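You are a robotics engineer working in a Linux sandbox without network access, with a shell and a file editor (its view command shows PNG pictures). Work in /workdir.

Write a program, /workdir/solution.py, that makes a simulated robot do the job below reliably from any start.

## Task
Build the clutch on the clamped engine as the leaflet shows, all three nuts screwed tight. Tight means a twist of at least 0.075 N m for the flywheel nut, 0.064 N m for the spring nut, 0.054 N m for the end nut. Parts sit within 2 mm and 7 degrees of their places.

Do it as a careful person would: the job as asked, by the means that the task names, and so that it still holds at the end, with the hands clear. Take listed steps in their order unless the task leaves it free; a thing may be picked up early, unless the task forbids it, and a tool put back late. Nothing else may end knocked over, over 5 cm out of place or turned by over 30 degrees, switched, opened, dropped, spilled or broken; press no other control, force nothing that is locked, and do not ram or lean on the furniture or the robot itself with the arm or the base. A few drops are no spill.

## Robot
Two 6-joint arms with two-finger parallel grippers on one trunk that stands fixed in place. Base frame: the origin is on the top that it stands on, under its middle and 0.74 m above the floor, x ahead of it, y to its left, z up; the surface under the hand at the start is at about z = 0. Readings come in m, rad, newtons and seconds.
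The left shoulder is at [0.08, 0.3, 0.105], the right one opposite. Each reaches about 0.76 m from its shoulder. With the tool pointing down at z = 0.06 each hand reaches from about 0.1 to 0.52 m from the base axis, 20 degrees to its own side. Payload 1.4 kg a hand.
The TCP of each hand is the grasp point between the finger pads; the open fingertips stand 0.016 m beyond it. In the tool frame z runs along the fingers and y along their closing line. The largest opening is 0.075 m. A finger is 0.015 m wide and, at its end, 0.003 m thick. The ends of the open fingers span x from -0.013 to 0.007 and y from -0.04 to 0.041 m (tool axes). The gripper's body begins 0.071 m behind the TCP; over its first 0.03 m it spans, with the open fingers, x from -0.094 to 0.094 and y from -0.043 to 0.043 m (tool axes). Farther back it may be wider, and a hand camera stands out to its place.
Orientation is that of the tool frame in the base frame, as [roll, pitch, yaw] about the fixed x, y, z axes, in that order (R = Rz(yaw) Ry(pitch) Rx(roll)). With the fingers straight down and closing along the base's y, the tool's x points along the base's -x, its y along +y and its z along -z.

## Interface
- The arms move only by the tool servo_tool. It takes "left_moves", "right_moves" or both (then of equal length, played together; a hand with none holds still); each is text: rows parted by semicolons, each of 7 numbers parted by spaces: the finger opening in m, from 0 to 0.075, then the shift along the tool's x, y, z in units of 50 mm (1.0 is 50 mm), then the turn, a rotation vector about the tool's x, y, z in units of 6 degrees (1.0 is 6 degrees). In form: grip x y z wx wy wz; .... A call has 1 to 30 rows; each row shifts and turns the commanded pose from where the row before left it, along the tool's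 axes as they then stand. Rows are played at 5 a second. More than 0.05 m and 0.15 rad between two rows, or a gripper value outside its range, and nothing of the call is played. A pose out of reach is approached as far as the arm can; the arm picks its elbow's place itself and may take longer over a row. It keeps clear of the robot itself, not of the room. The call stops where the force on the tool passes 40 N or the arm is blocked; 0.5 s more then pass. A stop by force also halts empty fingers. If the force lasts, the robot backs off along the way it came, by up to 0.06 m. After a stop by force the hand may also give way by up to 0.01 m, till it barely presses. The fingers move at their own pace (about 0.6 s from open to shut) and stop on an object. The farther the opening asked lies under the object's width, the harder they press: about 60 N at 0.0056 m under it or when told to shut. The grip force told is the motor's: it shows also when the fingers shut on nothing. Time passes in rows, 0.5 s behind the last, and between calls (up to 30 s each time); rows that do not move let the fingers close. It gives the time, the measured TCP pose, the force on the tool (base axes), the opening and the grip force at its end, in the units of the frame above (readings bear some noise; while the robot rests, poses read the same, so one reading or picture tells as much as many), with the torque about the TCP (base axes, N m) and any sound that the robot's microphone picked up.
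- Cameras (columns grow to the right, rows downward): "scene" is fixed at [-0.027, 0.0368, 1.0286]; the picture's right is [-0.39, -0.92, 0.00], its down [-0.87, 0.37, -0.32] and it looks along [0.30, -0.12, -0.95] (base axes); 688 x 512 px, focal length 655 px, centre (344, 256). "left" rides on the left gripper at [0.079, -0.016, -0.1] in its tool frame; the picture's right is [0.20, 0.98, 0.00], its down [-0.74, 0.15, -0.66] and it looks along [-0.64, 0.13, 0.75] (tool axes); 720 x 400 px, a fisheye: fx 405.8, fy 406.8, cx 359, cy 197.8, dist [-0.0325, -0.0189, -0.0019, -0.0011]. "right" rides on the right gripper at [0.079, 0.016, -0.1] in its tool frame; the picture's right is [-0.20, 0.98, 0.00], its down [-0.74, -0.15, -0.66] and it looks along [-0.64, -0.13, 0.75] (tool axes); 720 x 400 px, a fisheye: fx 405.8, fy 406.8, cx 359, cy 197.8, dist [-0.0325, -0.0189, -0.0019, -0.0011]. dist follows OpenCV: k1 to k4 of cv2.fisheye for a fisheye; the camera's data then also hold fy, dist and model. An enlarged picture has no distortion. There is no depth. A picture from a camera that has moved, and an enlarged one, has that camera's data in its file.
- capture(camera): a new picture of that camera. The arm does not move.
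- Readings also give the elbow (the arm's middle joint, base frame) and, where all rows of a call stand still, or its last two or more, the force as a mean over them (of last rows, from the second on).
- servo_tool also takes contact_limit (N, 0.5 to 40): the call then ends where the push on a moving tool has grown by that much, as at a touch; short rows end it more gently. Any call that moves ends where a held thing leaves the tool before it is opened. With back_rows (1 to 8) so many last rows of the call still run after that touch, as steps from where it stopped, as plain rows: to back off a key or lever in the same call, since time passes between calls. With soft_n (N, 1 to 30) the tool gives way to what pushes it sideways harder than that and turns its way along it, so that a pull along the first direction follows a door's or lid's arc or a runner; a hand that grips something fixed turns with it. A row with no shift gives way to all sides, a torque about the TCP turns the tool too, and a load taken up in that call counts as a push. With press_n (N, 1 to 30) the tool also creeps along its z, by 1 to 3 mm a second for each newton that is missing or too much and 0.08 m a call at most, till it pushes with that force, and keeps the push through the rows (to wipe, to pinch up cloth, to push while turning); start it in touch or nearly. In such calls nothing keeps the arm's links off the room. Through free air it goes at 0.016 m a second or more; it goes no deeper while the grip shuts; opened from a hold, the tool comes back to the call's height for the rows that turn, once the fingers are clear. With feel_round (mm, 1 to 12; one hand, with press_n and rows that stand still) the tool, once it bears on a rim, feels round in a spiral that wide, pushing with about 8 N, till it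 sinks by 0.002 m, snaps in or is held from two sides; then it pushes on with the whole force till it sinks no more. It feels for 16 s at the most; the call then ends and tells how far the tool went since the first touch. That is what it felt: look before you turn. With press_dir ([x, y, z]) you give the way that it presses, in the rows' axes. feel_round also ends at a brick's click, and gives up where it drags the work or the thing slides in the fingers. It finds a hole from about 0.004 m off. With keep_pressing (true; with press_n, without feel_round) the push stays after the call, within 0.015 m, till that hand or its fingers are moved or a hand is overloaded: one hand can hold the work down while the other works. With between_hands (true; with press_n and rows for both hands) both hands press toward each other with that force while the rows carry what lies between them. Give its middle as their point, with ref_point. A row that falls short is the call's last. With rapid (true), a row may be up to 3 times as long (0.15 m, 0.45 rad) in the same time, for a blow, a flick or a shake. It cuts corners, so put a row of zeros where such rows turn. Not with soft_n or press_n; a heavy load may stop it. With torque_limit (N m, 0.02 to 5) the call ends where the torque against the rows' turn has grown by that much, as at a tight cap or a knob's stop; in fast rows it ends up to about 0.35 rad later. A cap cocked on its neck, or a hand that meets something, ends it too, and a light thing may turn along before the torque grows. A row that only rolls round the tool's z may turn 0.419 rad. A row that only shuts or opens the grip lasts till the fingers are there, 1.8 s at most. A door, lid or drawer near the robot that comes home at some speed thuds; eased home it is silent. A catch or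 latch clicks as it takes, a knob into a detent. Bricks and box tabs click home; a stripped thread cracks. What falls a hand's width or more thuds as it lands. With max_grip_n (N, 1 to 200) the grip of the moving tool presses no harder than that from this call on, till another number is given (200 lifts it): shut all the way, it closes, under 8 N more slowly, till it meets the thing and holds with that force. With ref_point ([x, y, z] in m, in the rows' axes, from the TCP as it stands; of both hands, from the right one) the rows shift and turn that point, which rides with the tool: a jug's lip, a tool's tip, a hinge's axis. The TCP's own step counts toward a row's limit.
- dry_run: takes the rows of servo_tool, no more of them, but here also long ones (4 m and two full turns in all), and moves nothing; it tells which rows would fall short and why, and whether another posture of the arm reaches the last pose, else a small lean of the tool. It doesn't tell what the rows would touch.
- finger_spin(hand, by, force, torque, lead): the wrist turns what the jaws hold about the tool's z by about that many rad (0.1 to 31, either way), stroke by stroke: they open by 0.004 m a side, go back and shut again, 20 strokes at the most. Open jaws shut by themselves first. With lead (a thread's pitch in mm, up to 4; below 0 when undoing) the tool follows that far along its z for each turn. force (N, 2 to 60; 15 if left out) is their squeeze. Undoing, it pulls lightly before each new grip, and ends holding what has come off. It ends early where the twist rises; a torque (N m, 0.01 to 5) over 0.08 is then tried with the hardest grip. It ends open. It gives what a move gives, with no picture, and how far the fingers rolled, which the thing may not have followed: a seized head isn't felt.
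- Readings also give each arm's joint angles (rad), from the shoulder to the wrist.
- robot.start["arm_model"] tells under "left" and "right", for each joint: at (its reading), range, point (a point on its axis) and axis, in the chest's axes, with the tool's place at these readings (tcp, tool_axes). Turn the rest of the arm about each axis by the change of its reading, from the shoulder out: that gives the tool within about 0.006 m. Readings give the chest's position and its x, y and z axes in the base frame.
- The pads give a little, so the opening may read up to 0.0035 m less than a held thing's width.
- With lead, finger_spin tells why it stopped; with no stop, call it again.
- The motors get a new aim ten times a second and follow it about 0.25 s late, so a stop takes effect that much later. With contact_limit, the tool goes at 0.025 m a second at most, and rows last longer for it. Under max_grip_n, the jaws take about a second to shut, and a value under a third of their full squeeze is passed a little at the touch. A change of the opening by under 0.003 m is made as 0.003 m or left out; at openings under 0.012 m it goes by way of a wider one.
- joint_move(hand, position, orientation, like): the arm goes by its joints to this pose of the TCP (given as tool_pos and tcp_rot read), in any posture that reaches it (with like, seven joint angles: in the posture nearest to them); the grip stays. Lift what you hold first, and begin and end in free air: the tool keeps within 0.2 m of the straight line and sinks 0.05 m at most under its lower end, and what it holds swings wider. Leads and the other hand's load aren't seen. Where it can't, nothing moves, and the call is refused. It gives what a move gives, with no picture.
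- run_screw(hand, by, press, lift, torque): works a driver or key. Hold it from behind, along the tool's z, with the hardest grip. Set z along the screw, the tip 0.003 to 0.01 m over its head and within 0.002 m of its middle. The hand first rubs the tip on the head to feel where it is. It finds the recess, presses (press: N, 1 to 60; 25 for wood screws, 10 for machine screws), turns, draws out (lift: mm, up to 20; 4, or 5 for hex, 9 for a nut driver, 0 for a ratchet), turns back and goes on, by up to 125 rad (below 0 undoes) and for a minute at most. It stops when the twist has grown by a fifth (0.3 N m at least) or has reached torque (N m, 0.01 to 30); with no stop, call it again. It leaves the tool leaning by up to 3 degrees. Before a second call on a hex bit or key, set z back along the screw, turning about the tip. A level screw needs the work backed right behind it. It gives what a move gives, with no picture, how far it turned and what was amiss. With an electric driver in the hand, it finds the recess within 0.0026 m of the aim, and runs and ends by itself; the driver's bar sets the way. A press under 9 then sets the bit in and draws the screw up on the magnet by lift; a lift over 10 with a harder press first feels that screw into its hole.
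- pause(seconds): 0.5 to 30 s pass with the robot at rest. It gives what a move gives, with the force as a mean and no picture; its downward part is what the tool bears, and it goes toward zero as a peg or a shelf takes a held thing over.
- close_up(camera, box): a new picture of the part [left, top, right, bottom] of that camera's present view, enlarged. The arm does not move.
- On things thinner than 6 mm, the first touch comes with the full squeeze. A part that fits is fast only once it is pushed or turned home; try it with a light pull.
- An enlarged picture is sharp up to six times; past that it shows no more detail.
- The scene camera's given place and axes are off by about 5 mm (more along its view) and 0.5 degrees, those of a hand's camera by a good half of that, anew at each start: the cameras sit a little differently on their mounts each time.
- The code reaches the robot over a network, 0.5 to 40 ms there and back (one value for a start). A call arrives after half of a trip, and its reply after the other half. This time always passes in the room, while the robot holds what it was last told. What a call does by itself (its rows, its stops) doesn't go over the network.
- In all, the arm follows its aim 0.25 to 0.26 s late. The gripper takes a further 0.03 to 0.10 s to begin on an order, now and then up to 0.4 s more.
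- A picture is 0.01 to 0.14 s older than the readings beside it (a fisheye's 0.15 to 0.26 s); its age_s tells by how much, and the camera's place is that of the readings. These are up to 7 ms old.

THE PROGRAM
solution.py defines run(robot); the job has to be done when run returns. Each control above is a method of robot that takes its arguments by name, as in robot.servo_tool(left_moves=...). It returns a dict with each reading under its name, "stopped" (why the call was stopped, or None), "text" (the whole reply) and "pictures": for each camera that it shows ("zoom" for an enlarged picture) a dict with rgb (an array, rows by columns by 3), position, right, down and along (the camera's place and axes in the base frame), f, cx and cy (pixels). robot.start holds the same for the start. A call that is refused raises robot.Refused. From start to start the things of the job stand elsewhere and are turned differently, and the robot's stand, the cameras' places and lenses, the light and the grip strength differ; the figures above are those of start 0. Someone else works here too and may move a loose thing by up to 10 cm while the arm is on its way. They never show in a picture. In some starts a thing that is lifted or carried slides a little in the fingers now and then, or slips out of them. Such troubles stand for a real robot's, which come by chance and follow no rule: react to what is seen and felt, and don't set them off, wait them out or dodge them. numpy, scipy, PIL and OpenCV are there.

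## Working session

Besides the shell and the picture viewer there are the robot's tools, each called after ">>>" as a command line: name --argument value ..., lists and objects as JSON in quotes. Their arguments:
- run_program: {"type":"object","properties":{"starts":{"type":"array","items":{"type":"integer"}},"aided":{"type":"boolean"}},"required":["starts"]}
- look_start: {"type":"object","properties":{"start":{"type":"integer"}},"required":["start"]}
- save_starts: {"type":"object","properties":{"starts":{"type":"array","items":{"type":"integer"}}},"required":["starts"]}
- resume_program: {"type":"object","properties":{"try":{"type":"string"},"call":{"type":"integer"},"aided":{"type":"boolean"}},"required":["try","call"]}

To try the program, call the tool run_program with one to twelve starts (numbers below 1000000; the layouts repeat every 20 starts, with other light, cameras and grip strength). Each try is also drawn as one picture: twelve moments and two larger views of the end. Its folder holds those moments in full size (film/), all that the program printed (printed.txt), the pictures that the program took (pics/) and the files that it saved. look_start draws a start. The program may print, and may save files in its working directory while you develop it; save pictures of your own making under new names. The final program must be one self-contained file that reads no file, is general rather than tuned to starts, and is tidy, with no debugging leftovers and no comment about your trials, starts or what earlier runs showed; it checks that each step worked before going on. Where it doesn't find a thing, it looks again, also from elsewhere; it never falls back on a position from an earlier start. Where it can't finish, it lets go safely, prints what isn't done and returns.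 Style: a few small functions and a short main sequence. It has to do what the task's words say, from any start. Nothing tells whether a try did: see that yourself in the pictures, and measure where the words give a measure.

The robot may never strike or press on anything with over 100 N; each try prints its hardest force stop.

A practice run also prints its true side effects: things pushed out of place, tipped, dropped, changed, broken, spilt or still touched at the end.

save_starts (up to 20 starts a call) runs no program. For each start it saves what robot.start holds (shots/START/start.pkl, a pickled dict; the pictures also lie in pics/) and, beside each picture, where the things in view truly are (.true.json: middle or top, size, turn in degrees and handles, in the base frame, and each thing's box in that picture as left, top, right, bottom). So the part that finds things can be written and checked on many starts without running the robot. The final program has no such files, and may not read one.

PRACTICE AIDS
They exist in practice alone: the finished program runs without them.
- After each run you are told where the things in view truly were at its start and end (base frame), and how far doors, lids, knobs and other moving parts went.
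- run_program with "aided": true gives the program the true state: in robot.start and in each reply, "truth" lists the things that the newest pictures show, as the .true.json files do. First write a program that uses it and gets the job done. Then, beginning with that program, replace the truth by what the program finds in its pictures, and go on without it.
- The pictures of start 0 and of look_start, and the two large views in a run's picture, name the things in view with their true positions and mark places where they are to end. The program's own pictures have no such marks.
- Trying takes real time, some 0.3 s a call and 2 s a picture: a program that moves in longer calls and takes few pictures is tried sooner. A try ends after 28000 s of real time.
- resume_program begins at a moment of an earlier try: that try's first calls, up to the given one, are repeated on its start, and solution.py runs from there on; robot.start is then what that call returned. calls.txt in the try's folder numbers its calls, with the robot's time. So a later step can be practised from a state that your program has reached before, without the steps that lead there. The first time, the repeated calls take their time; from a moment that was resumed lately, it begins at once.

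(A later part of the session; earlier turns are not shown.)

```bash
cd /workdir; cat src/bench.py src/find.py
```

```text
# ---------------------------------------------------------------- the bench: its frame has the engine's shaft for z axis

ROOM = np.eye(4)
ENGINE_BODY = [column(ROOM, 15, 0, 56), column(ROOM, 12, 0, 84), block(ROOM, [-16, -30, 0], [1, 30, 58]),
               column(CYLINDER, 15.5, 0, 41), column(CYLINDER, 24, 41, 72), block(ROOM, [8, -7, 55], [29, 7, 74]),
               block(ROOM, [18, -17, 62], [25, 17, 70])]
ENGINE = ENGINE_BODY + [column(ROOM, 3, 0, TIP), block(ROOM, [-40, -58, 0], [62, 58, 6])]
ENGINE_EXTENT = np.array([[0, 0, TIP], [62, 60, 0], [-40, -60, 0], [62, -60, 0], [-40, 60, 0]]) * MM
TILES = [(x, 0, x + 250, 250) for x in (0, 235, 470)]


def slab(height):
    return block(ROOM, [-2000, -2000, -500], [2000, 2000, height])


def lattice(xs, ys, z=0.0):
    return np.stack([*np.meshgrid(xs, ys, indexing='ij'), np.full((len(xs), len(ys)), z)], -1)


CELL = 2 * MM
GROUND = lattice(np.arange(-0.3, 0.32, CELL), np.arange(-0.42, 0.42, CELL))
TRAY, LEAFLET, ENGINE_PLATE = np.array([[78, 55], [60, 213], [51, 58]]) * MM
MAT_COLOUR = np.array([-0.17, -0.13])


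def within(T, half, points):
    """Whether the points lie over the rectangle with these half sizes about pose T."""
    return np.all(np.abs(apply(inverse(T), points)[..., :2]) < half, -1)


def footprint(ground, half):
    """The pose and score of the rectangle with these half sizes that best marks off a thing from the mat."""
    steps = np.arange(-125, 126) * CELL
    best = 0.0, ROOM
    for yaw in np.arange(-45, 46, 1.5) * DEG:
        beyond = (np.abs(lattice(steps, steps) @ turn(EZ * yaw))[..., :2] - half).max(-1)
        kernel = np.float32(-np.sign(beyond) * (np.abs(beyond) < 10 * MM))
        score = cv2.filter2D(ground, -1, kernel / np.abs(kernel).sum(), borderType=cv2.BORDER_CONSTANT)
        if score.max() > best[0]:
            best = score.max(), upright(GROUND.reshape(-1, 3)[score.argmax()], yaw)
    return best[::-1]


class Bench:
    """What is known of the bench: its bounds, the trays, and where the parts lie or sit."""

    def __init__(self, arm):
        self.arm = arm
        self.leaflet, self.sides, self.bare, self.cast = None, None, None, np.zeros(3)
        self.trays, self.loose, self.built, self.misses = [], {}, {}, {part: [] for part in PARTS}
        self.views, self.lookouts = [], []

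    def fixtures(self):
        """The engine, the leaflet, the wall, the things left of the mat, the robot's trunk and its other arm."""
        base = self.arm.base
        wall, left = self.sides or (apply(base, [0.3, -0.41, 0])[1], 0.5)
        foot, half = (pose(EX * 0.13), 900) if self.leaflet is None else (self.leaflet @ pose(-EX * LEAFLET[0]), 220)
        return ENGINE + [block(foot @ pose(R=turn(EY * 0.45)), [-3, -half, -100], [500, half, 500]),
                         block(pose(EY * wall), [-900, -500, -100], [900, 0, 900]),
                         block(pose(EY * left), [-900, 0, -100], [900, 500, 60]), column(base, 46, 0, 90),
                         column(base, 26, 0, 900), block(base, [-50, 245, 0], [500, 400, 450])]

    def obstacles(self, but=None):
        """Everything except one part. Tops that parts rest on count a little low, since fingertips may touch them."""
        things = [*self.fixtures(), slab(-2), *(block(T, [-78, -55, 0], [78, 55, 7]) for T in self.trays)]
        own = self.loose.get(but, ROOM)[:3, 3]
        things += [column(pose(peg), 6, -17, 7) for peg in self.pegs() if np.linalg.norm(peg - own) > 10 * MM]
        return things + [thing for part, T in {**self.loose, **self.built}.items() if part is not but for thing in part.obstacles(T)]

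    def covers(self, but=None):
        """What may hide a part from the camera."""
        return [(engine_shape(), ROOM), *((part.outline, T) for part, T in {**self.loose, **self.built}.items() if part is not but)]

    def pegs(self):
        places = lattice([-0.05, 0, 0.05], [-0.0265, 0.0265], 0.017).reshape(-1, 3)
        return np.reshape([apply(T, places) for T in self.trays], (-1, 3))

    def support(self, points):
        """The height of the mat, the tray or the engine's plate under the points."""
        tops = [9 * MM * within(T, TRAY, points) for T in self.trays]
        return np.max([8 * MM * within(pose(EX * 11 * MM), ENGINE_PLATE, points), *tops], 0)

    def in_work_area(self, points):
        base = self.arm.base
        x, y, _ = np.moveaxis(apply(inverse(base), points), -1, 0)
        free = clearance([*self.fixtures(), block(base, [0, -400, 0], [105, -200, 100])], points[..., None, :] + 10 * MM * EZ, 0)
        return (x > 0.03) & (np.abs(np.hypot(x - 0.06, y + 0.3) - 0.4) < 0.28) & (free > 0)

    def in_sight(self, eye, points, margin=0.0):
        """Which points an eye sees past the fixtures."""
        rays = points[:, None] + unit(eye - points)[:, None] * np.arange(0.008, 0.14, 0.008)[:, None]
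        return clearance(self.fixtures(), rays, 0) > margin

    def chart(self):
        """Find the trays, the leaflet and the sides of the mat from where the pictures show bare mat."""
        seen = [(view.shows(view.project(GROUND)), view.read(view.colours, GROUND)[..., :2]) for view in self.views]
        hues = np.concatenate([hue[shown] for shown, hue in seen])
        mat = np.median(hues[(hues.max(1) < -0.04) & (hues.min(1) > -0.35)], 0)
        bare = np.any([shown & (np.linalg.norm(hue - mat, axis=-1) < 0.08) for shown, hue in seen], 0)
        ground = np.float32(np.any([shown for shown, _ in seen], 0) - 2.0 * bare)
        ground[within(pose(EX * 11 * MM), ENGINE_PLATE + 4 * MM, GROUND)] = 0
        self.bare, self.cast, self.trays = bare, np.r_[mat - MAT_COLOUR, 0], []
        across = GROUND[0, bare[np.abs(GROUND[:, 0, 0] - 0.025) < 0.075].mean(0) > 0.15, 1]
        self.sides = across.min() + 5 * MM, across.max()
        leaflet, score = footprint(ground * (GROUND[..., 0] > 0.1), LEAFLET)
        self.leaflet = leaflet if score > 0.25 else None
        for _ in range(2):
            tray, score = footprint(ground, TRAY)
            if score > 0.4:
                ground[within(tray, TRAY + 4 * MM, GROUND)] = 0
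                self.trays.append(self.measure_tray(tray))
        note('chart', self.cast, self.sides, untwist(leaflet) / U6, *(untwist(T) / U6 for T in self.trays))  #dbg

    def measure_tray(self, guess):
        shape, doubt = tray_shape(), np.r_[5 * MM, 5 * MM, 2 * MM, 0.01, 0.01, 0.03]
        views = sorted(self.views, key=lambda view: -visible_edges(view, shape, guess)[2] * view.scale(guess[:3, 3]))
        fits = [fit_pose(view, shape, guess, doubt, 14 * MM) for view in views[:3]]
        x, y, yaw = np.median([[*T[:2, 3], heading(T)] for T, quality in fits if quality > 0.6] or [[*guess[:2, 3], heading(guess)]], 0)
        return upright([x, y, 0], yaw)

    def see_hand(self, covers=(), slack=1.0):
        """The hand's pose as a picture of the engine tells it (None if it doesn't), and that picture."""
        arm, covers = self.arm, [*covers, *((part.shape, T) for part, T in self.built.items())]
        shape = engine_shape(max([NOSE] + [(T[2, 3] + part.height) / MM for part, T in self.built.items()]))
        view, doubt = arm.look(ENGINE_EXTENT, 0.01), arm.doubt() * slack
        reach = 2 * np.linalg.norm(doubt[:3]) + 0.2 * np.linalg.norm(doubt[3:])
        U, quality = fit_pose(view, shape, ROOM, doubt, reach, covers, arm.pose)
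        U, quality = fit_pose(view, shape, U, doubt, 0, covers, arm.pose)
        note('  engine', round(quality, 2), untwist(inverse(arm.pose) @ inverse(U) @ arm.pose) / U6)  #dbg
        view.pose, view.covers = inverse(U) @ view.pose, [(view.covers[0][0], inverse(U) @ arm.pose)]
        return (inverse(U) @ arm.pose if quality > 0.65 else None), view

    def fix(self, covers=(), learn=False):
        """Correct the hand's pose by a picture of the engine; returns whether that worked."""
        arm = self.arm
        seen, _ = self.see_hand(covers, 1.5)
        if seen is not None:
            if learn:
                arm.learn(seen)
            arm.correction = seen @ inverse(arm.modelled(arm.q))
        return seen is not None

    def spot_engine(self):
        """Look for the engine's magenta cylinder; if it is there, put the bench's frame on its shaft."""
        arm, view = self.arm, self.arm.picture()
        red, green, blue = np.moveaxis(view.tones(), -1, 0)
        magenta = cv2.morphologyEx(np.uint8(np.minimum(red, blue) > green + 0.25), cv2.MORPH_OPEN, np.ones((5, 5)))
        _, _, boxes, middles = cv2.connectedComponentsWithStats(magenta)
        for blob in np.argsort(-boxes[1:, 4])[:2] + 1:
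            cylinder = view.at_height(middles[blob], 0.045) * [1, 1, 0]
            close = arm.look(cylinder + 0.05 * EZ, 0.13)
            guesses = [upright(cylinder, yaw) @ pose(-56 * MM * EX) for yaw in np.arange(0, 360, 10) * DEG]
            order = np.argsort([-score for score, _ in best_shifts(close, engine_shape(), guesses, 0.03)])
            doubt = np.r_[[0.01] * 3, [0.05] * 3]
            fits = [fit_pose(close, engine_shape(), guesses[i], doubt, 0.03, pivot=pose(0.04 * EZ)) for i in order[:4]]
            U, quality = max((fit_pose(close, engine_shape(), U, doubt, pivot=pose(0.04 * EZ)) for U, _ in fits), key=lambda f: f[1])
            note('spot engine', cylinder, [round(f[1], 2) for f in fits], quality, untwist(U) / U6); keep(close, 'engine')  #dbg
            if quality > 0.65:
                seen, read = inverse(U) @ arm.pose, arm.pose
                arm.stand = turn_level(seen @ inverse(read), read[:3, 3]) @ arm.stand
                arm.learn(seen)
                return True
        return False

    def find_engine(self):
        arm = self.arm
        known = arm.find_mount()
        arm.glide(leaning_hand([arm.pose[0, 3] - 0.01, arm.pose[1, 3], 0.195], 0, 22 * DEG))
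        for x, y, yaw in ((0.23, -0.27, 35), (0.3, -0.15, 30), (0.25, -0.3, 0), (0.27, -0.05, 60)):
            arm.travel(leaning_hand([x, y, 0.195], yaw * DEG, 15 * DEG), [slab(160)], 10 * MM)
            known = known or arm.find_mount()
            if known and self.spot_engine():
                return
        raise Trouble('the engine was not found')

    def outward(self, point):
        """The heading from the shoulder to a point."""
        out = point - apply(self.arm.base, self.arm.chain.points[0])
        return np.arctan2(out[1], out[0])

    def circle_engine(self):
        """Learn the arm's errors from views of the engine from three sides."""
        arm, out, learnt = self.arm, self.outward(np.zeros(3)), 0
        for yaw, lean, z in ((0, 0.25, 0.175), (1.2, 0.05, 0.15), (0, 0.45, 0.14), (-1.2, 0.05, 0.15)):
            H = leaning_hand(turn(EZ * (out + yaw)) @ [-0.075, 0, z], out + yaw, lean)
            try:
                arm.travel(H, self.fixtures() + [slab(65)], 25 * MM)
            except Trouble:
                continue
            seen, view = self.see_hand()
            if seen is not None:
                arm.learn(seen)
                self.views.append(view)
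                learnt += 1
        if learnt < 2:
            raise Trouble('the engine could not be measured')

    def list_lookouts(self):
        """Hand poses over the bench, each with how well it shows every patch of the work area."""
        arm, obstacles = self.arm, self.fixtures() + [slab(65)]
        patches = apply(arm.base, lattice(np.arange(0.07, 0.53, 0.025), np.arange(-0.5, 0.22, 0.025), 0.008)).reshape(-1, 3)
        patches = patches[clearance(self.fixtures(), patches[:, None] + 0.005 * EZ, 0) > 0]
        for place in apply(arm.base, lattice(np.arange(0.17, 0.47, 0.07), np.arange(-0.36, 0.15, 0.08))).reshape(-1, 3):
            for yaw in self.outward(place) + np.arange(-120, 121, 30) * DEG:
                for z, lean in ((0.195, 15), (0.165, 6), (0.135, 0), (0.165, 15)):
                    H = leaning_hand([*place[:2], z], yaw, lean * DEG)
                    q = arm.posture(H)
                    if arm.chain.slack(q) < 0.06 or arm.gaps(q, obstacles, 0.013)[0] < 0.025:
                        continue
                    arm.lens.pose = H @ arm.mount
                    sight, pixels = arm.lens.pose[:3, 3] - patches, arm.lens.project(patches)
                    shown = arm.lens.shows(pixels, 25) & (pixels[:, 1] < np.where(abs(pixels[:, 0] - 360) > 100, 225, 140))
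                    shown[shown] = self.in_sight(arm.lens.pose[:3, 3], patches[shown], 5 * MM)
                    self.lookouts.append((H, shown * np.clip(4 * unit(sight)[:, 2] - 2, 0, 1)))
                    break
        self.unseen = np.ones(len(patches))

    def look_round(self):
        """Take pictures from the lookout that shows most of what has been seen least."""
        arm, arm.correction = self.arm, np.eye(4)
        arm.grip(0.013)
        while self.lookouts:
            H, shown = self.lookouts.pop(int(np.argmax([shown @ self.unseen for _, shown in self.lookouts])))
            try:
                arm.travel(H, self.obstacles() + [slab(65)], 20 * MM)
            except Trouble:
                continue
            self.unseen *= 1 - 0.9 * shown
            note('lookout', H[:3, 3], round(heading(H) / DEG), 'unseen', self.unseen.mean().round(3), (self.unseen > 0.5).sum())  #dbg
            views = [arm.picture(box) for box in TILES]
            self.views += views
            return views
        raise Trouble('there is nowhere left to look from')


# ---------------------------------------------------------------- finding the parts

# standard errors of a guessed pose: shifts and turns in axes with z along the part's and x toward its upper side
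DOUBTS = {'standing': np.r_[4 * MM, 4 * MM, 0.7 * MM, 0.015, 0.015, 0.1], 'leaning': np.r_[4 * MM, 4 * MM, 3 * MM, 0.15, 0.15, 0.15],
          'lying': np.r_[0.7 * MM, 4 * MM, 4 * MM, 0.15, 0.015, 0.15], 'inverted': np.r_[4 * MM, 4 * MM, 3 * MM, 0.15, 0.15, 0.15]}


def stance(T):
    return ['standing', 'leaning', 'lying', 'inverted'][np.searchsorted([4, 50, 130], angle_between(T[:3, 2], EZ) / DEG)]


def likeness(colours, part):
    """How well colours, freed of the camera's cast, agree with the part's."""
    off = (colours - part.colour) / np.r_[[0.06 + 0.3 * np.linalg.norm(part.colour[:2])] * 2, 0.4]
    return np.exp(-0.5 * (off ** 2).sum(-1))


def stances(part, kind):
    """Poses in which a part may rest on the origin: 'standing', 'leaning' on an edge, 'lying' or 'inverted'."""
    if kind == 'standing':
        return [ROOM]
    (r0, z0), (r1, z1) = (part.body * 2)[:2]
    slant = np.arctan2(r0 - r1, z1 - z0) * (part.height / 2 > z0 * MM)
    tilt, step = {'leaning': (17 * DEG, 45), 'lying': (np.pi / 2 + slant, 15), 'inverted': (np.pi, 360)}[kind]
    return [part.resting(turn(EZ * yaw * DEG) @ turn(EY * tilt)) for yaw in range(0, 360, step)]


def by_score(view, part, shape, guesses, reach, covers, grain=None):
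    """The guesses, each moved to where the picture suits the shape best, in the order of their scores."""
    found = sorted(zip(best_shifts(view, shape, guesses, reach, covers, grain), guesses), key=lambda f: -f[0][0])
    return [pose(view.at_height(view.project(part.middle(T)) + shift, part.middle(T)[2]) - part.middle(T)) @ T
            for (_, shift), T in found]


def match(view, part, guesses, search, covers, doubt, most=3):
    """The best fit of a part in a picture and its quality; the guesses may be `search` off and turned about its axis."""
    def fit(T):
        return fit_pose(view, part.shape, T, doubt, 0, covers, upright(EZ * part.height / 2, np.arctan2(T[2, 1], T[2, 0])))

    fits = []
    for T in by_score(view, part, part.outline, guesses, search, covers)[:most]:
        turns = [T @ upright(0, yaw) for yaw in (np.arange(-9, 9) * part.period / 18 if part.period else [0])]
        fits += [fit(U) for U in by_score(view, part, part.shape, turns, 2 * MM, covers, 0.4 * MM)[:2]]
    return fit(max(fits, key=lambda found: found[1])[0])


def patches(bench, part, view):
    """A picture, a quarter the size, of how much a patch of the part's colour and size stands out."""
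    like = np.float32(likeness(view.colours - bench.cast, part))
    size = part.radius * view.scale(view.at_height(view.centre, 0.01)) / 4
    return cv2.GaussianBlur(like, (0, 0), 0.55 * size) - cv2.GaussianBlur(like, (0, 0), 1.5 * size)


def sightings(bench, part, views):
    """The points of support where the views agree on a patch like the part, each after a weight."""
    points = GROUND[::2, ::2] + EZ * bench.support(GROUND[::2, ::2])[..., None]
    total, count = np.zeros((2, *points.shape[:2]))
    for view in views:
        if view.ground is None:
            view.ground = (unit(view.pose[:3, 3] - points)[..., 2] > 0.45) & bench.in_work_area(points)
            view.ground[view.ground] = view.sees(points[view.ground] + 6 * MM * EZ)
            view.ground[view.ground] = bench.in_sight(view.pose[:3, 3], points[view.ground] + 6 * MM * EZ)
        total[view.ground] += view.read(patches(bench, part, view), points[view.ground] + EZ * min(part.height / 2, part.radius))
        count += view.ground
    score = total / (count + 0.5)
    peaks = (score == cv2.dilate(score, np.ones((7, 7)))) & (score > 0.02)
    found = sorted(zip(score[peaks], points[peaks]), key=lambda peak: -peak[0])[:14]
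    return [(weight, point) for weight, point in found if all(np.linalg.norm((point - peg)[:2]) > 11 * MM for peg in bench.pegs())]


def colour_of(bench, view, part, T):
    """The likeness of the colours inside a part's outline."""
    points = [[*corner, z * part.height] for r in (0.4, 0.65, 0.85) for corner in hexagon(r * part.radius) for z in (0.3, 0.8)]
    return np.percentile(likeness(view.read(view.colours, apply(T, points)) - bench.cast, part), 75)


def search(bench, part, views, kind):
    """The quality and pose of the best fit that the views give for a part in this kind of stance."""
    others = [(other, T) for other, T in bench.loose.items() if other is not part]
    taken = [(other.middle(T), other.radius + 4 * MM) for other, T in others]
    taken += [(a, 12 * MM) for a, b in combinations(bench.misses[part], 2) if np.linalg.norm(a - b) < 12 * MM]
    rests, covers = stances(part, kind), bench.covers(part)
    reach, rough = max(part.radius, 7 * MM), []
    for weight, point in sightings(bench, part, views) + [(0, peg) for peg in bench.pegs() if kind == 'standing']:
        if all(np.linalg.norm((point - place)[:2]) > radius for place, radius in taken):
            guesses, middle = [pose(point) @ T for T in rests], part.middle(pose(point) @ rests[0])
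            near = [view for view in views if view.shows(view.project(middle), 20) and view.sees(middle[None], covers)[0]]
            for view in sorted(near, key=lambda view: -unit(view.pose[:3, 3] - middle)[2])[:3]:
                T = by_score(view, part, part.outline, guesses[::2], reach, (), 1.2 * MM)[0]
                score, colour = best_shifts(view, part.outline, [T], 0, covers, 1.2 * MM)[0][0], colour_of(bench, view, part, T)
                rough.append((score * (0.1 + weight + colour) ** 0.3 + (weight or 0.4 * colour), view, guesses))
    best = 0.0, None
    for score, view, guesses in sorted(rough, key=lambda r: -r[0])[:14]:
        T, quality = match(view, part, guesses, reach, covers, DOUBTS[kind])
        quality *= min(1, visible_edges(view, part.outline, T, covers, 100)[2] / 0.6, colour_of(bench, view, part, T) / 0.3)
        note('   search', part.name, round(score, 2), round(quality, 2), part.middle(T) / MM)  #dbg
        if quality > best[0] and all(np.linalg.norm((part.middle(T) - place)[:2]) > radius for place, radius in taken):
            best = quality, T
        if best[0] > 0.8:
            break
    return best


def search_stances(bench, part, views, count, least):
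    """Search the views for a part in its `count` likeliest stances; returns whether a fit is better than `least`."""
    kinds = ['lying', 'standing', 'leaning', 'inverted'] if part is FLYWHEEL_NUT else ['standing', 'leaning', 'lying', 'inverted']
    for rank, kind in enumerate(kinds[:count]):
        quality, T = search(bench, part, views, kind)
        if quality - 0.02 * rank > least:
            least, bench.loose[part] = quality, T
            note('found', part.name, kind, round(quality, 2), part.middle(T) / MM, versus(part, T))  #dbg
        if least > 0.77:
            break
    return part in bench.loose


def locate(bench, part):
    """Survey the bench afresh, and go on looking from elsewhere until the part is found."""
    bench.views, bench.unseen[:] = [] if bench.bare is not None else bench.views, 1
    while np.mean(bench.unseen > 0.5) > 0.03 and len(bench.views) < 30:
        bench.look_round()
    bench.loose = {}
    bench.chart()
    for other in sorted(PARTS, key=lambda part: -np.linalg.norm(part.colour[:2]) - part.radius * 10):
        if other not in bench.built:
            search_stances(bench, other, bench.views, 4 if other is part else 2, 0.68)
    for least in np.linspace(0.68, 0.58, 6):
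        if part in bench.loose or search_stances(bench, part, bench.look_round() + bench.look_round(), 4, least):
            return
    bench.misses[part].clear()
    raise Trouble(f'the {part.name} was not found')


def inspect(bench, part, reach):
    """Measure a loose part again from close by; it is forgotten if the picture does not show it."""
    T, covers = bench.loose.pop(part), bench.covers(part)
    view, middle = bench.arm.look(apply(T, [[0, 0, 0], EZ * part.height]), part.radius + reach + 2 * MM), part.middle(T)
    yaws = (0, -15, 15, 180, 165, 195) if T[2, 2] < 0.5 and reach > 4 * MM else (0,)
    guesses = [upright(middle, yaw * DEG) @ pose(-middle) @ T for yaw in yaws]
    U, quality = match(view, part, guesses, reach, covers, np.maximum(DOUBTS[stance(T)], [1.5 * MM] * 3 + [0] * 3))
    note('  inspect', round(quality, 2), round(colour_of(bench, view, part, U), 2), untwist(inverse(T) @ U) / U6, versus(part, U)); keep(view, 'inspect', name=part.name, fit=U, quality=quality)  #dbg
    if quality < (0.5 if colour_of(bench, view, part, U) > 0.15 else 0.72):
        bench.misses[part].append(middle)
        raise Trouble(f'the {part.name} is not where it was')
    bench.loose[part] = U
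    return U
```

```bash
cd /workdir; cat src/shapes.py; cat exp/dbg.py exp/j1.py exp/j2.py
```

```text
# ---------------------------------------------------------------- the things of the job (sizes in millimetres)

NOSE, TIP, PIN_CIRCLE = 83.3, 144.9, 10.45
CYLINDER = pose(EZ * 37.3 * MM, turn(EY * np.pi / 2))


def rectangle(x0, x1, y0, y1):
    return np.array([[x0, y0], [x1, y0], [x1, y1], [x0, y1]], float)


@lru_cache
def engine_shape(covered=NOSE):
    """The engine about its shaft, with the cylinder toward x; parts hide the shaft up to `covered`."""
    s = Shape(2.0)
    s.polygon(rectangle(-39.6, 61.5, -57.6, 57.6), 8, trim=6)
    s.box_solid([-40, -58, 0], [62, 58, 8])
    for side in (-1, 1):
        for x in (-29.5, 52.5):
            s.rim(3.56, 8, pose([x * MM, side * 48 * MM, 0]))
        post = rectangle(-15.8, -2.2, side * 15.1, side * 29.5)
        s.polygon(post, 58, trim=1)
        for x, y in post:
            s.line([x, y, 11], [x, y, 57])
        s.box_solid([*post.min(0), 8], [*post.max(0), 58])
    s.drum(14.5, 19, 14.5, 55.8, rims=(False, True))
    s.round_solid(14, 0, 17, 41, frame=CYLINDER)
    s.round_solid(23.8, 40.8, 23.8, 72, frame=CYLINDER)
    s.rim(23.8, 72, CYLINDER)
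    s.rim(23.8, 40.8, CYLINDER)
    s.box_solid([8, -16, 59], [28, 16, 74])
    s.spacing = 1.0
    s.drum(12, 55.8, 10.4, NOSE, rims=(False, True))
    s.rim(8.35, NOSE)
    if covered < TIP - 4:
        s.drum(2.5, max(covered + 1, 94), 2.5, TIP - 1.5, rims=(False, False))
    s.rim(1.66, TIP)
    return s


def finger_shape(opening):
    """The outlines of the wide open fingers, as their camera sees them."""
    s = Shape()
    outlines = [(0.6, (6.5, 2.7, 13), (6.6, 6.92, -11)), (1.2, (6.6, 8.18, -15), (6.9, 20.4, -45)),
                (0.6, (3, 0.28, 16), (-5, 0.47, 16)), (1.2, (-9.6, -0.15, 10), (-32.9, 1.0, -16)),
                (0.15, (5.15, 1.0, 16.15), (5.15, 2.4, 16.15))]
    for s.spacing, *ends in outlines:
        for side in (-1, 1):
            s.line(*[(x, side * (y + opening / MM / 2), z) for x, y, z in ends])
    return s


class Fingers:
    """The body of the gripper at some opening, as a cover that hides edges."""

    def __init__(self, opening):
        self.half = opening / MM / 2 + 0.4

    def hides(self, points, eye):
        along = (points[:, None] + (eye - points)[:, None] * np.linspace(0.003, 0.9, 110)[:, None] ** 1.5) / MM
        x, y, z = along[..., 0], np.abs(along[..., 1]) - self.half, along[..., 2]
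        finger = (z < 17) & (y > -0.4) & (y < np.interp(z, *FINGER_THICKNESS) + 1) & (x > np.interp(z, *FINGER_BACK) - 1)
        return ((x < 8.5) & (finger | (z < -56) & (y < 25))).any(1)


def hexagon(radius):
    return radius * np.c_[np.cos(np.arange(6) * np.pi / 3), np.sin(np.arange(6) * np.pi / 3)]


def add_hex(s, radius, z0, z1):
    corners = hexagon(radius)
    for z in (z0, z1):
        s.polygon(corners, z, trim=0.4)
    for x, y in corners:
        s.line([x, y, z0 + 0.3], [x, y, z1 - 0.3])
    s.round_solid(0.87 * radius, z0, 0.87 * radius, z1)


def ring_shape(radius, height, bore, foot_radius=None, hole=None):
    s = Shape(0.5)
    s.drum(foot_radius or radius, 0, radius, height, bore)
    s.rim(bore, height)
    s.spacing = 0.2
    for side in (-1, 1) if hole else ():
        s.rim(hole, height, pose(EX * side * PIN_CIRCLE * MM))
    return s


def collet_shape():
    s = Shape(0.4)
    s.drum(7, 0, 7, 2)
    s.drum(5.5, 2, 4.9, 8.2, 3.65, rims=(False, True))
    s.rim(3.65, 8.2)
    return s


def flywheel_shape():
    s = ring_shape(17.4, 8, 3.8)
    s.spacing = 0.2
    for side in (-1, 1):
        s.drum(1.1, 8.5, 1.1, 15.5, frame=pose(EX * side * PIN_CIRCLE * MM), rims=(False, False))
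    return s


def flywheel_nut_shape():
    s = Shape(0.5)
    add_hex(s, 6.93, 0, 6.5)
    s.drum(5.97, 6.5, 5.97, 17.0, rims=(False, True))
    s.rim(2.8, 17.5)
    s.rim(2.8, 0)
    s.roughness = 0.12
    return s


def spring_shape():
    s = Shape(0.5)
    s.hoop(7.8, 1.1, 1.15)
    s.hoop(7.8, 9.45, 1.15)
    s.wall(8.9, 2, 8.9, 8.6)
    s.round_solid(8.7, 1, 8.7, 9.6, 7.1)
    s.tint, s.roughness = np.array([[0.4, 0.4], [-0.4, 0], [0, -0.4]]), 0.16
    return s


def bell_shape():
    s = Shape(0.8)
    s.drum(16, 0, 16, 8.95)
    s.round_solid(16, 8.95, 12.57, 12.05)
    s.drum(12.57, 12.05, 12.57, 26.55)
    s.drum(12.57, 26.55, 11.2, 28.05, rims=(False, True))
    s.spacing = 0.4
    add_hex(s, 6.8, 28.05, 42)
    s.rim(2.72, 42)
    return s


def pinion_shape(teeth, radius, root, flank):
    s = Shape(0.3)
    s.polygon(hexagon(7.18), 7.1, trim=0.4)
    s.round_solid(root, 0, root, 7.1, 6.2)
    s.spacing = 0.7
    for tooth in np.arange(teeth) + 1 / 3:
        for side in (-1, 1):
            a, b = (tooth + side * np.array([flank, 0.13])) * 2 * np.pi / teeth
            s.line([root * np.cos(a), root * np.sin(a), 7.1], [radius * np.cos(b), radius * np.sin(b), 7.1])
    return s


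def tray_shape():
    s = Shape(3.0)
    for z in (0, 9):
        s.polygon(rectangle(-78, 78, -55, 55), z, trim=6)
    s.box_solid([-78, -55, 0], [78, 55, 9])
    return s


class Part:
    """A clutch part. Its frame lies in the middle of its foot, with x through a pin, a hole or a hex corner.

    `body` lists the radii and tops of drums that hold it; `colour` is as View.colours gives it. It is gripped
    on the diameter `girth`, with the fingertips `tips` over its foot. On the shaft its foot meets another
    part's edge at the height `meets` and ends up at `seat`. It looks the same after a turn by `period`.
    """

    def __init__(self, name, shape, body, colour, girth, tips, seat, meets=0, period=0, outline=None):
        self.name, self.shape, self.outline, self.body = name, shape, outline or shape, body
        self.colour, self.period = np.array(colour), period * DEG
        self.radius, self.height = body[0][0] * MM, body[-1][1] * MM
        self.girth, self.tips, self.seat, self.meets = np.array([girth, tips, seat, meets]) * MM

    def middle(self, T):
        return apply(T, EZ * self.height / 2)

    def resting(self, R):
        """The pose with orientation R in which the part touches the plane z = 0, with its middle over the origin."""
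        low = min(z * R[2, 2] - radius * np.hypot(*R[2, :2]) for radius, top in self.body for z in (0, top)) * MM
        return pose([*(-R[:2, 2] * self.height / 2), -low], R)

    def obstacles(self, T):
        return [column(T, radius, 0, top) for radius, top in self.body]

    def balls(self, T):
        """Rows of x, y, z and radius that cover the part's rims."""
        rims = [(self.body[0][0], 1.5), *((radius, top - 1.5) for radius, top in self.body)]
        points = [[(radius - 1.5) * np.cos(a), (radius - 1.5) * np.sin(a), z] for radius, z in rims for a in np.arange(12) * np.pi / 6]
        return np.c_[apply(T, np.array(points) * MM), np.full(len(points), 1.5 * MM)]


COLLET = Part('brass collet', collet_shape(), [(7, 2), (5.5, 8.2)], (0.1, -0.4, 0), 14, -1, 83.8)
FLYWHEEL = Part('blue flywheel', flywheel_shape(), [(17.5, 8), (11.6, 16)], (-0.82, 0.33, 0.1), 35, 2, 85.9, period=180)
FLYWHEEL_NUT = Part('flywheel nut', flywheel_nut_shape(), [(7, 6.5), (6, 17.5)], (0.01, -0.02, -0.25), 12, 10, 94, period=60)
PLATE = Part('pressure plate', ring_shape(13.6, 2.6, 7.3, hole=1.84), [(13.6, 2.8)], (0, 0, 0.5), 27, -1, 94, 102, 180)
SHOE = Part('yellow clutch shoe', ring_shape(13.65, 4.6, 7.3, hole=1.77), [(13.7, 4.8)], (0.14, -1.05, 0.3), 27, 0, 97, 102, 180)
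SPRING = Part('clutch spring', spring_shape(), [(9, 11)], (0.7, -0.08, -0.2), 18, 2, 102, 112)
SPRING_NUT = Part('spring nut', ring_shape(9.56, 7.85, 3.35, 9.72), [(9.8, 8)], (0.23, -0.93, 0), 19.5, 1, 113)
BELL = Part('two-speed clutch bell', bell_shape(), [(16, 12), (12.6, 28), (6.8, 42)], (-0.04, -0.04, -0.45), 32, 2, 95.6, period=60)
LARGE_PINION = Part('large pinion', pinion_shape(24, 12.67, 10.6, 0.44), [(12.7, 7)], (0, 0, -0.45), 25, 0.5, 123.6, 138, 60,
                    ring_shape(12.3, 7.1, 6.6))
SMALL_PINION = Part('small pinion', pinion_shape(18, 10.38, 8.46, 0.38), [(10.4, 7)], (0, 0, 0.45), 21, 0.5, 130.6, 138, 60,
                    ring_shape(10, 7.1, 6.6))
END_NUT = Part('end nut', ring_shape(7.04, 9.8, 3.3, 7.28), [(7.4, 10)], (-1, 0.06, 0.1), 14.5, 2, 138.8)
PARTS = [COLLET, FLYWHEEL, FLYWHEEL_NUT, PLATE, SHOE, SPRING, SPRING_NUT, BELL, LARGE_PINION, SMALL_PINION, END_NUT]
KEYS = {PLATE: FLYWHEEL, SHOE: FLYWHEEL, LARGE_PINION: BELL, SMALL_PINION: BELL}
TIGHT = {FLYWHEEL_NUT: 0.075, SPRING_NUT: 0.064, END_NUT: 0.054}
PITCH, THREAD = 0.8 * MM, 4.8 * MM


import pickle, time
np.set_printoptions(precision=2,suppress=True,linewidth=200)
LOG=[None]; NP=[0]; U6=np.r_[[MM]*3,[DEG]*3]; ROBOT=[None]; T0=time.time()
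def note(*a):
    if LOG[0] is None: LOG[0]=open('log.txt','w')
    r=ROBOT[0]; print(f'[{r.n} {r.t:.0f}]' if r else '',*[round(float(x),3) if isinstance(x,float) else x for x in a],file=LOG[0],flush=True)
def pack(v):
    d=dict(jpg=cv2.imencode('.jpg',v.rgb[:,:,::-1],[1,97,cv2.IMWRITE_JPEG_SAMPLING_FACTOR,cv2.IMWRITE_JPEG_SAMPLING_FACTOR_444])[1],position=v.pose[:3,3],right=v.pose[:3,0],down=v.pose[:3,1],along=v.pose[:3,2],f=v.focal[0],fy=v.focal[1],cx=v.centre[0],cy=v.centre[1],covers=[((c.half-0.4)*2*MM,T) for c,T in v.covers])
    if v.dist is not None: d.update(dist=v.dist,model='fisheye')
    return d
def unpack(d):
    v=View(dict(d,rgb=cv2.imdecode(d['jpg'],1)[:,:,::-1].copy())); v.covers=[(Fingers(w),T) for w,T in d['covers']]; v.meta=d; return v
TEST=None
def said(reply): return ' | '.join(l for l in reply['text'].split('\n') if not l.startswith(('left_','right_','t:','chest','truth')))[:400]
def keep(v,what,**meta):
    meta.update(truth=ROBOT[0].truth.get(meta.get('name')),origin=ORIGIN[0],call=ROBOT[0].n)
    NP[0]+=1; pickle.dump(dict(pack(v),what=what,**meta),open(f'pic{NP[0]:03d}.pkl','wb')); return v
class Count:
    def __init__(s,r,n=0): s._r=r; s.n=n; s.t=0; s.start=r.start; s.Refused=r.Refused; s.truth={}; s.see(r.start); ROBOT[0]=s
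    def see(s,rep):
        s.t=rep.get('t',s.t)
        for x in rep.get('truth',[]) or []: s.truth[x['name']]=x
    def __getattr__(s,k):
        f=getattr(s._r,k)
        def g(**kw):
            s.n+=1; rep=f(**kw); s.see(rep); return rep
        return g
ORIGIN=[None]
def set_origin(arm):
    e=apply(inverse(arm.base),np.zeros(3)); ORIGIN[0]=np.array([.335+.05*round((e[0]-.335)/.05),-.130+.05*round((e[1]+.130)/.05),0])
def truth_of(part):
    t=ROBOT[0].truth.get(part.name) if ROBOT[0] else None
    return '' if t is None else f"<z{t['foot_top_z'][0]*1000:.0f} y{t['yaw']:.0f} t{t['tilt']}>"
def versus(part,T):
    t=ROBOT[0].truth.get(part.name) if ROBOT[0] else None
    if t is None or ORIGIN[0] is None: return ''
    e=(part.middle(T)+ORIGIN[0]-t['centre'])/MM
    return f"<err {e[0]:.1f} {e[1]:.1f} {e[2]:.1f} yaw {wrap(heading(T)-t['yaw']*DEG,part.period)/DEG if part.period else 0:.0f} z{t['foot_top_z'][0]*1000:.0f} t{t['tilt']}>"
def save_state(b,tag):
    r=ROBOT[0]; nm=lambda d:{p.name:v for p,v in d.items()}
    A={k:v for k,v in b.arm.__dict__.items() if k not in('robot','chain','lens','part')}
    B={k:v for k,v in b.__dict__.items() if k not in('arm','views','loose','built','misses')}
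    pickle.dump((A,b.arm.part and b.arm.part.name,B,nm(b.loose),nm(b.built),nm(b.misses),r.n,r.truth,NP[0],r.start,ORIGIN[0]),open(f'state_{tag}.pkl','wb')); note('STATE',tag,'call',r.n,'real',round(time.time()-T0),'cpu',round(time.process_time()))
def load_state(robot,path):
    A,held,B,loose,built,misses,n,tr,NP[0],first,ORIGIN[0]=pickle.load(open(path,'rb')); N={p.name:p for p in PARTS}; un=lambda d:{N[k]:v for k,v in d.items()}
    r=Count(robot,n); r.start=first; r.truth={**tr,**r.truth}; arm=Arm(r,'right'); arm.__dict__.update(A); arm.part=N.get(held)
    b=Bench(arm); b.__dict__.update(B); b.loose,b.built,b.misses=un(loose),un(built),un(misses); return b
def go(b,first,last=11):
    import traceback
    try:
        for i,part in list(enumerate(PARTS))[first:last]:
            install(b,part); save_state(b,f'{i+1:02d}')
        back_off(b); note('DONE')
    except Exception: note(traceback.format_exc()); print(traceback.format_exc()[-300:])
def run(robot):
    robot=Count(robot); arm=Arm(robot,'right'); arm.take(robot.pause(seconds=0.5)); arm.command=arm.reading
    b=Bench(arm); b.find_engine(); b.circle_engine(); set_origin(arm); b.list_lookouts()
    go(b,0)
def TEST(b,part,z,force,limit):
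    note('TEST')
    for f,l in ((1,1.3),(1,1.6),(1,2.0),(1.3,1.6),(1.3,2.0)): stroke(b,part,z,force*f,limit*l)
    if part is FLYWHEEL_NUT:
        A=b.arm; out=b.outward(np.zeros(3))
        for l in (0.02,0.04,0.06):
            s=z+0.011,out+SPAN,0; sweep(A,round_shaft(b),s); A.nudge(hand_at(EZ*s[0],*s[1:])); st=sweep(A,s,(s[0],out-SPAN,0),torque_limit=l); note('  empty',l,st and st[:20])
def run(robot):
    robot=Count(robot); arm=Arm(robot,'right'); arm.take(robot.pause(seconds=0.5)); arm.command=arm.reading
    b=Bench(arm); b.find_engine(); b.circle_engine(); set_origin(arm); b.list_lookouts()
    go(b,0)
```

```bash
cd /workdir; cat src/view.py
```

```text
# ---------------------------------------------------------------- pictures and edge fitting

class View:
    """A picture with its lens; `pose` places the camera in the room."""

    def __init__(self, picture):
        self.rgb = picture['rgb']
        axes = np.array([picture['right'], picture['down'], picture['along']], float)
        self.pose = pose(picture['position'], orthonormal(axes.T))
        self.focal = np.array([picture['f'], picture.get('fy', picture['f'])])
        self.centre = np.array([picture['cx'], picture['cy']])
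        self.dist = picture['dist'] if picture.get('model') == 'fisheye' else None
        self.size = np.array(self.rgb.shape[1::-1])
        self.covers, self.ground = [], None

    def _bend(self, angle):
        return 1 + np.polyval(np.r_[self.dist[::-1], 0], angle ** 2)

    def pixels(self, X):
        """Pixels of points given in the camera's frame."""
        if self.dist is None:
            return X[..., :2] / np.maximum(X[..., 2:], 1e-3) * self.focal + self.centre
        angle = np.minimum(np.arctan2(np.linalg.norm(X[..., :2], axis=-1, keepdims=True), X[..., 2:]), 1.4)
        return unit(X[..., :2]) * angle * self._bend(angle) * self.focal + self.centre

    def project(self, points):
        return self.pixels(apply(inverse(self.pose), points))

    def rays(self, pixels):
        m = (np.asarray(pixels, float) - self.centre) / self.focal
        if self.dist is None:
            local = unit(np.concatenate([m, np.ones_like(m[..., :1])], -1))
        else:
            bent = angle = np.linalg.norm(m, axis=-1, keepdims=True)
            for _ in range(6):
                angle = bent / self._bend(angle)
            local = np.concatenate([unit(m) * np.sin(angle), np.cos(angle)], -1)
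        return local @ self.pose[:3, :3].T

    def at_height(self, pixels, z):
        rays = self.rays(pixels)
        return self.pose[:3, 3] + rays * (z - self.pose[2, 3]) / np.minimum(rays[..., 2:], -1e-3)

    def shows(self, pixels, margin=2):
        return np.all((pixels >= margin) & (pixels < self.size - 1 - margin), -1)

    def sees(self, points, covers=()):
        """Which points are in the picture and not behind a cover; covers are (shape, pose) pairs."""
        seen = self.shows(self.project(points))
        for cover, T in [*self.covers, *covers]:
            seen[seen] = ~cover.hides(apply(inverse(T), points[seen]), apply(inverse(T), self.pose[:3, 3]))
        return seen

    def scale(self, point):
        """Pixels to the metre at a point."""
        return self.focal[0] / np.linalg.norm(point - self.pose[:3, 3])

    @lru_cache(maxsize=6)
    def tones(self):
        """Log colours, in which an edge is as strong in shadow as in light."""
        return np.log(cv2.GaussianBlur(self.rgb.astype(np.float32), (0, 0), 0.8) + 25)

    @cached_property
    def colours(self):
        """At a quarter of the size: the log ratios of red and of blue to green, and the lightness against the median."""
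        small = cv2.resize(self.rgb, None, fx=0.25, fy=0.25, interpolation=cv2.INTER_AREA)
        red, green, blue = np.moveaxis(np.log(small.astype(np.float32) + 25), -1, 0)
        light = (red + green + blue) / 3
        return np.dstack([red - green, blue - green, light - np.median(light)])

    def read(self, small, points):
        """The values of a quarter-size picture where the points are seen."""
        return sample(small, (self.project(points) - 1.5) / 4)

    def directions(self, corner, size, stride, tint):
        """For each of twelve directions, how clearly a shrunk piece of the picture shows an edge that faces that way."""
        move = np.float32(np.c_[np.eye(2), -corner])
        piece = cv2.warpAffine(self.tones(), move, tuple(size * stride), flags=cv2.INTER_NEAREST, borderValue=[np.nan] * 3)
        small = cv2.transform(cv2.GaussianBlur(cv2.resize(piece, tuple(size), interpolation=cv2.INTER_AREA), (5, 5), 0.7), tint.T)
        gx, gy = (np.nan_to_num(cv2.Sobel(small, cv2.CV_32F, *d) / 4) for d in ((1, 0), (0, 1)))
        xx, xy, yy = (gx * gx).sum(2), (gx * gy).sum(2), (gy * gy).sum(2)
        a = (np.arange(12, dtype=np.float32) * np.pi / 12)[:, None, None]
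        across = xx * np.cos(a) ** 2 + xy * np.sin(2 * a) + yy * np.sin(a) ** 2
        return np.maximum(across - 3 * (xx + yy - across), 0) / (xx + yy + 0.012)


def sample(image, pixels):
    flat = np.asarray(pixels, np.float32).reshape(-1, 2)
    grid = np.resize(flat, (len(flat) // 256 + 1, 256, 2))
    values = cv2.remap(image, grid, None, cv2.INTER_LINEAR, borderMode=cv2.BORDER_REPLICATE)
    return values.reshape((-1,) + image.shape[2:])[:len(flat)].reshape(np.shape(pixels)[:-1] + image.shape[2:])


class Shape:
    """The edges and the solid body of a rigid thing, built from sizes in millimetres."""

    def __init__(self, spacing=1.0):
        self.spacing = spacing
        self.lines, self.walls, self.wires, self.solids = [], [], [], []
        self.tint, self.roughness = np.eye(3), 0.06

    def _count(self, length):
        return max(3, int(length / self.spacing))

    def line(self, a, b, frame=np.eye(4)):
        a, b = np.array(a, float), np.array(b, float)
        n = self._count(np.linalg.norm(b - a))
        points = a + (np.arange(n)[:, None] + 0.5) / n * (b - a)
        self.lines.append((apply(frame, points * MM), np.tile(frame[:3, :3] @ unit(b - a), (n, 1))))

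    def rim(self, radius, z, frame=np.eye(4)):
        n = max(12, self._count(2 * np.pi * radius))
        a = (np.arange(n) + 0.5) * 2 * np.pi / n
        points = np.c_[radius * np.cos(a), radius * np.sin(a), np.full(n, z)]
        tangents = np.c_[-np.sin(a), np.cos(a), np.zeros(n)]
        self.lines.append((apply(frame, points * MM), tangents @ frame[:3, :3].T))

    def polygon(self, corners, z, frame=np.eye(4), trim=0.0):
        for a, b in zip(corners, np.roll(corners, -1, 0)):
            cut = unit(np.subtract(b, a)) * trim
            self.line([*(a + cut), z], [*(b - cut), z], frame)

    def wall(self, r0, z0, r1, z1, frame=np.eye(4)):
        """The outline of a cylinder or cone, which depends on the eye."""
        n = self._count(abs(z1 - z0))
        s = (np.arange(n) + 0.5) / n
        self.walls.append((frame, (r0 + s * (r1 - r0)) * MM, (z0 + s * (z1 - z0)) * MM, (r1 - r0) / (z1 - z0)))

    def hoop(self, radius, z, wire):
        """A ring of round wire; of a shape with hoops, only the outline against the background counts."""
        self.rim(radius, z)
        self.wires.append((*self.lines.pop(), wire * MM))

    def round_solid(self, r0, z0, r1, z1, bore=0.0, frame=np.eye(4)):
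        def inside(points):
            x, y, z = np.moveaxis(apply(inverse(frame), points), -1, 0) / MM
            r = np.hypot(x, y)
            return (z > z0 + 0.1) & (z < z1 - 0.1) & (r < r0 + (r1 - r0) * (z - z0) / (z1 - z0) - 0.1) & (r >= bore)
        self.solids.append(inside)

    def box_solid(self, low, high):
        low, high = (np.array(low) + 0.1) * MM, (np.array(high) - 0.1) * MM
        self.solids.append(lambda points: np.all((points > low) & (points < high), -1))

    def drum(self, r0, z0, r1, z1, bore=0.0, frame=np.eye(4), rims=(True, True)):
        for shown, radius, z in zip(rims, (r0, r1), (z0, z1)):
            if shown:
                self.rim(radius, z, frame)
        self.wall(r0, z0, r1, z1, frame)
        self.round_solid(r0, z0, r1, z1, bore, frame)

    def middle(self):
        return self.edges(EX)[0].mean(0)

    def edges(self, eye):
        """Edge points and their directions for an eye, all in the thing's own frame."""
        found = list(self.lines)
        for frame, r, z, slope in self.walls:
            e = apply(inverse(frame), eye)
            spread = np.arccos(np.clip((r[0] + slope * (e[2] - z[0])) / max(np.hypot(*e[:2]), 1e-6), -1, 1))
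            for a in np.arctan2(e[1], e[0]) + np.array([-spread, spread]):
                along = frame[:3, :3] @ unit([slope * np.cos(a), slope * np.sin(a), 1])
                found.append((apply(frame, np.c_[r * np.cos(a), r * np.sin(a), z]), np.tile(along, (len(r), 1))))
        for points, tangents, wire in self.wires:
            found += [(points + side * wire * unit(np.cross(tangents, eye - points)), tangents) for side in (-1, 1)]
        return np.concatenate([f[0] for f in found]), np.concatenate([f[1] for f in found])

    def hides(self, points, eye):
        steps = np.r_[0.4, 0.8, np.arange(1.5, 20, 1.2), np.arange(20, 110, 3.0)] * MM
        steps = np.r_[steps, -steps] if self.wires else steps
        along = points[:, None] + unit(eye - points)[:, None] * steps[:, None]
        hidden = np.zeros(len(points), bool)
        for inside in self.solids:
            hidden |= inside(along).any(1)
        return hidden


def visible_edges(view, shape, T, covers=(), most=1000):
    """The edges of a shape at pose T that the view shows, and their share of those that face it."""
    eye = apply(inverse(T), view.pose[:3, 3])
    points, tangents = shape.edges(eye)
    keep = np.linspace(0, len(points) - 1, min(most, len(points))).astype(int)
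    facing = keep[~shape.hides(points[keep], eye)]
    keep = facing[view.sees(apply(T, points[facing]), covers)]
    return points[keep], tangents[keep], len(keep) / max(len(facing), 1)


def edge_normals(view, T, points, tangents):
    pixels = view.project(apply(T, points))
    along = unit(view.project(apply(T, points + tangents * 1e-5)) - pixels)
    return pixels, along[:, ::-1] * [1, -1]


def edge_peaks(view, pixels, normals, reach, tint=np.eye(3), most=3):
    """Offsets along the normals, and strengths, of the strongest colour steps within reach."""
    offsets = np.arange(-reach - 2, reach + 3)
    line = pixels[:, None] + normals[:, None] * offsets[:, None]
    aside = (normals[:, ::-1] * [-1, 1])[:, None]
    profile = sum(sample(view.tones(), line + aside * s) for s in (-2, -1, 0, 1, 2)) @ tint / 5
    step = np.linalg.norm(profile[:, 2:] - profile[:, :-2], axis=-1)
    before, here, after = step[:, :-2], step[:, 1:-1], step[:, 2:]
    peak = np.where((here > before) & (here >= after), here, 0)
    exact = offsets[2:-2] + (before - after) / np.minimum(2 * (before - 2 * here + after), -1e-6)
    best = np.argsort(-peak, 1)[:, :most]
    strength = np.take_along_axis(peak, best, 1)
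    return np.where(strength > 0, np.take_along_axis(exact, best, 1), 0), np.clip((strength - 0.04) / 0.25, 0, 1)


def best_shifts(view, shape, guesses, reach, covers=(), grain=None):
    """For each guess: a score, and the picture shift up to `reach` metres that lays its edges best on the picture's."""
    scale = view.scale(guesses[0][:3, 3])
    stride = max(1, round((grain or max(reach / 14, 0.2 * MM)) * scale))
    edges = [visible_edges(view, shape, T, covers, most=130) for T in guesses]
    seen = np.concatenate([view.project(apply(T, points)) for T, (points, _, _) in zip(guesses, edges)])
    r, found = min(int(reach * scale / stride) + 1, 40), [(0.0, np.zeros(2))] * len(guesses)
    if len(seen):
        corner = seen.min(0).astype(int) - (r + 4) * stride
        maps = view.directions(corner, (seen.max(0) - corner).astype(int) // stride + r + 6, stride, shape.tint)
    for i, (T, (points, tangents, share)) in enumerate(zip(guesses, edges)):
        if len(points) >= 12:
            pixels, normals = edge_normals(view, T, points, tangents)
            kinds = np.round(np.arctan2(normals[:, 1], normals[:, 0]) / np.pi * len(maps)).astype(int) % len(maps)
            cells = np.round((pixels - corner + 0.5) / stride - 0.5).astype(int) - r
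            score = sum(maps[k, y:y + 2 * r + 1, x:x + 2 * r + 1] for k, (x, y) in zip(kinds, cells)) / len(points)
            shift = np.array(np.unravel_index(score.argmax(), score.shape))[::-1] - r
            found[i] = score.max() * min(1, share / 0.7), shift * stride
    return found


def fit_pose(view, shape, guess, doubt, search=0.0, covers=(), pivot=np.eye(4)):
    """Refine the pose of a shape on its edges in a picture, after a search as far as `search` round the guess.

    `doubt` holds the standard errors of the guess, as shifts and turns of the pivot frame.
    Returns the pose and the share of the visible edges that the picture confirms.
    """
    def placed(s):
        return guess @ pivot @ twist(s * doubt) @ inverse(pivot)

    def slopes(points):
        pixels = view.project(apply(placed(state), points))
        return np.stack([(view.project(apply(placed(state + 1e-3 * d), points)) - pixels) / 1e-3 for d in np.eye(6)], -1)

    state = np.zeros(6)
    if search:
        J = slopes(shape.middle()[None])[0]
        state = J.T @ np.linalg.solve(J @ J.T + np.eye(2), best_shifts(view, shape, [guess], search, covers)[0][1])
    scale = view.scale(guess[:3, 3])
    fine = max(0.7, shape.roughness * MM * scale)
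    first = min(max(0.7 * MM, search / 8) * scale + 3, 14)
    for width in (max(int(w), round(4 * fine)) for w in (first, first / 1.5, first / 2.5, 0)):
        points, tangents, share = visible_edges(view, shape, placed(state), covers, most=600)
        if len(points) < 12:
            return guess, 0.0
        pixels, normals = edge_normals(view, placed(state), points, tangents)
        offsets, strength = edge_peaks(view, pixels, normals, width, shape.tint)
        J = np.einsum('ni,nij->nj', normals, slopes(points))
        change = np.zeros(6)
        for sigma in np.geomspace(width / 1.7, max(fine, width / 5), 8):
            weight = strength * np.exp(-0.5 * ((offsets - (J @ change)[:, None]) / sigma) ** 2)
            weight /= (weight.sum(1, keepdims=True) + 0.15) * (2 * sigma) ** 2
            change = np.linalg.solve((J.T * weight.sum(1)) @ J + np.eye(6), J.T @ (weight * offsets).sum(1) - state)
        state = state + change
    close = np.abs(offsets - (J @ change)[:, None]) < 1.85 * fine
    return placed(state), np.minimum((strength * close).max(1) * 3, 1).mean() * min(1, share / 0.3)
```

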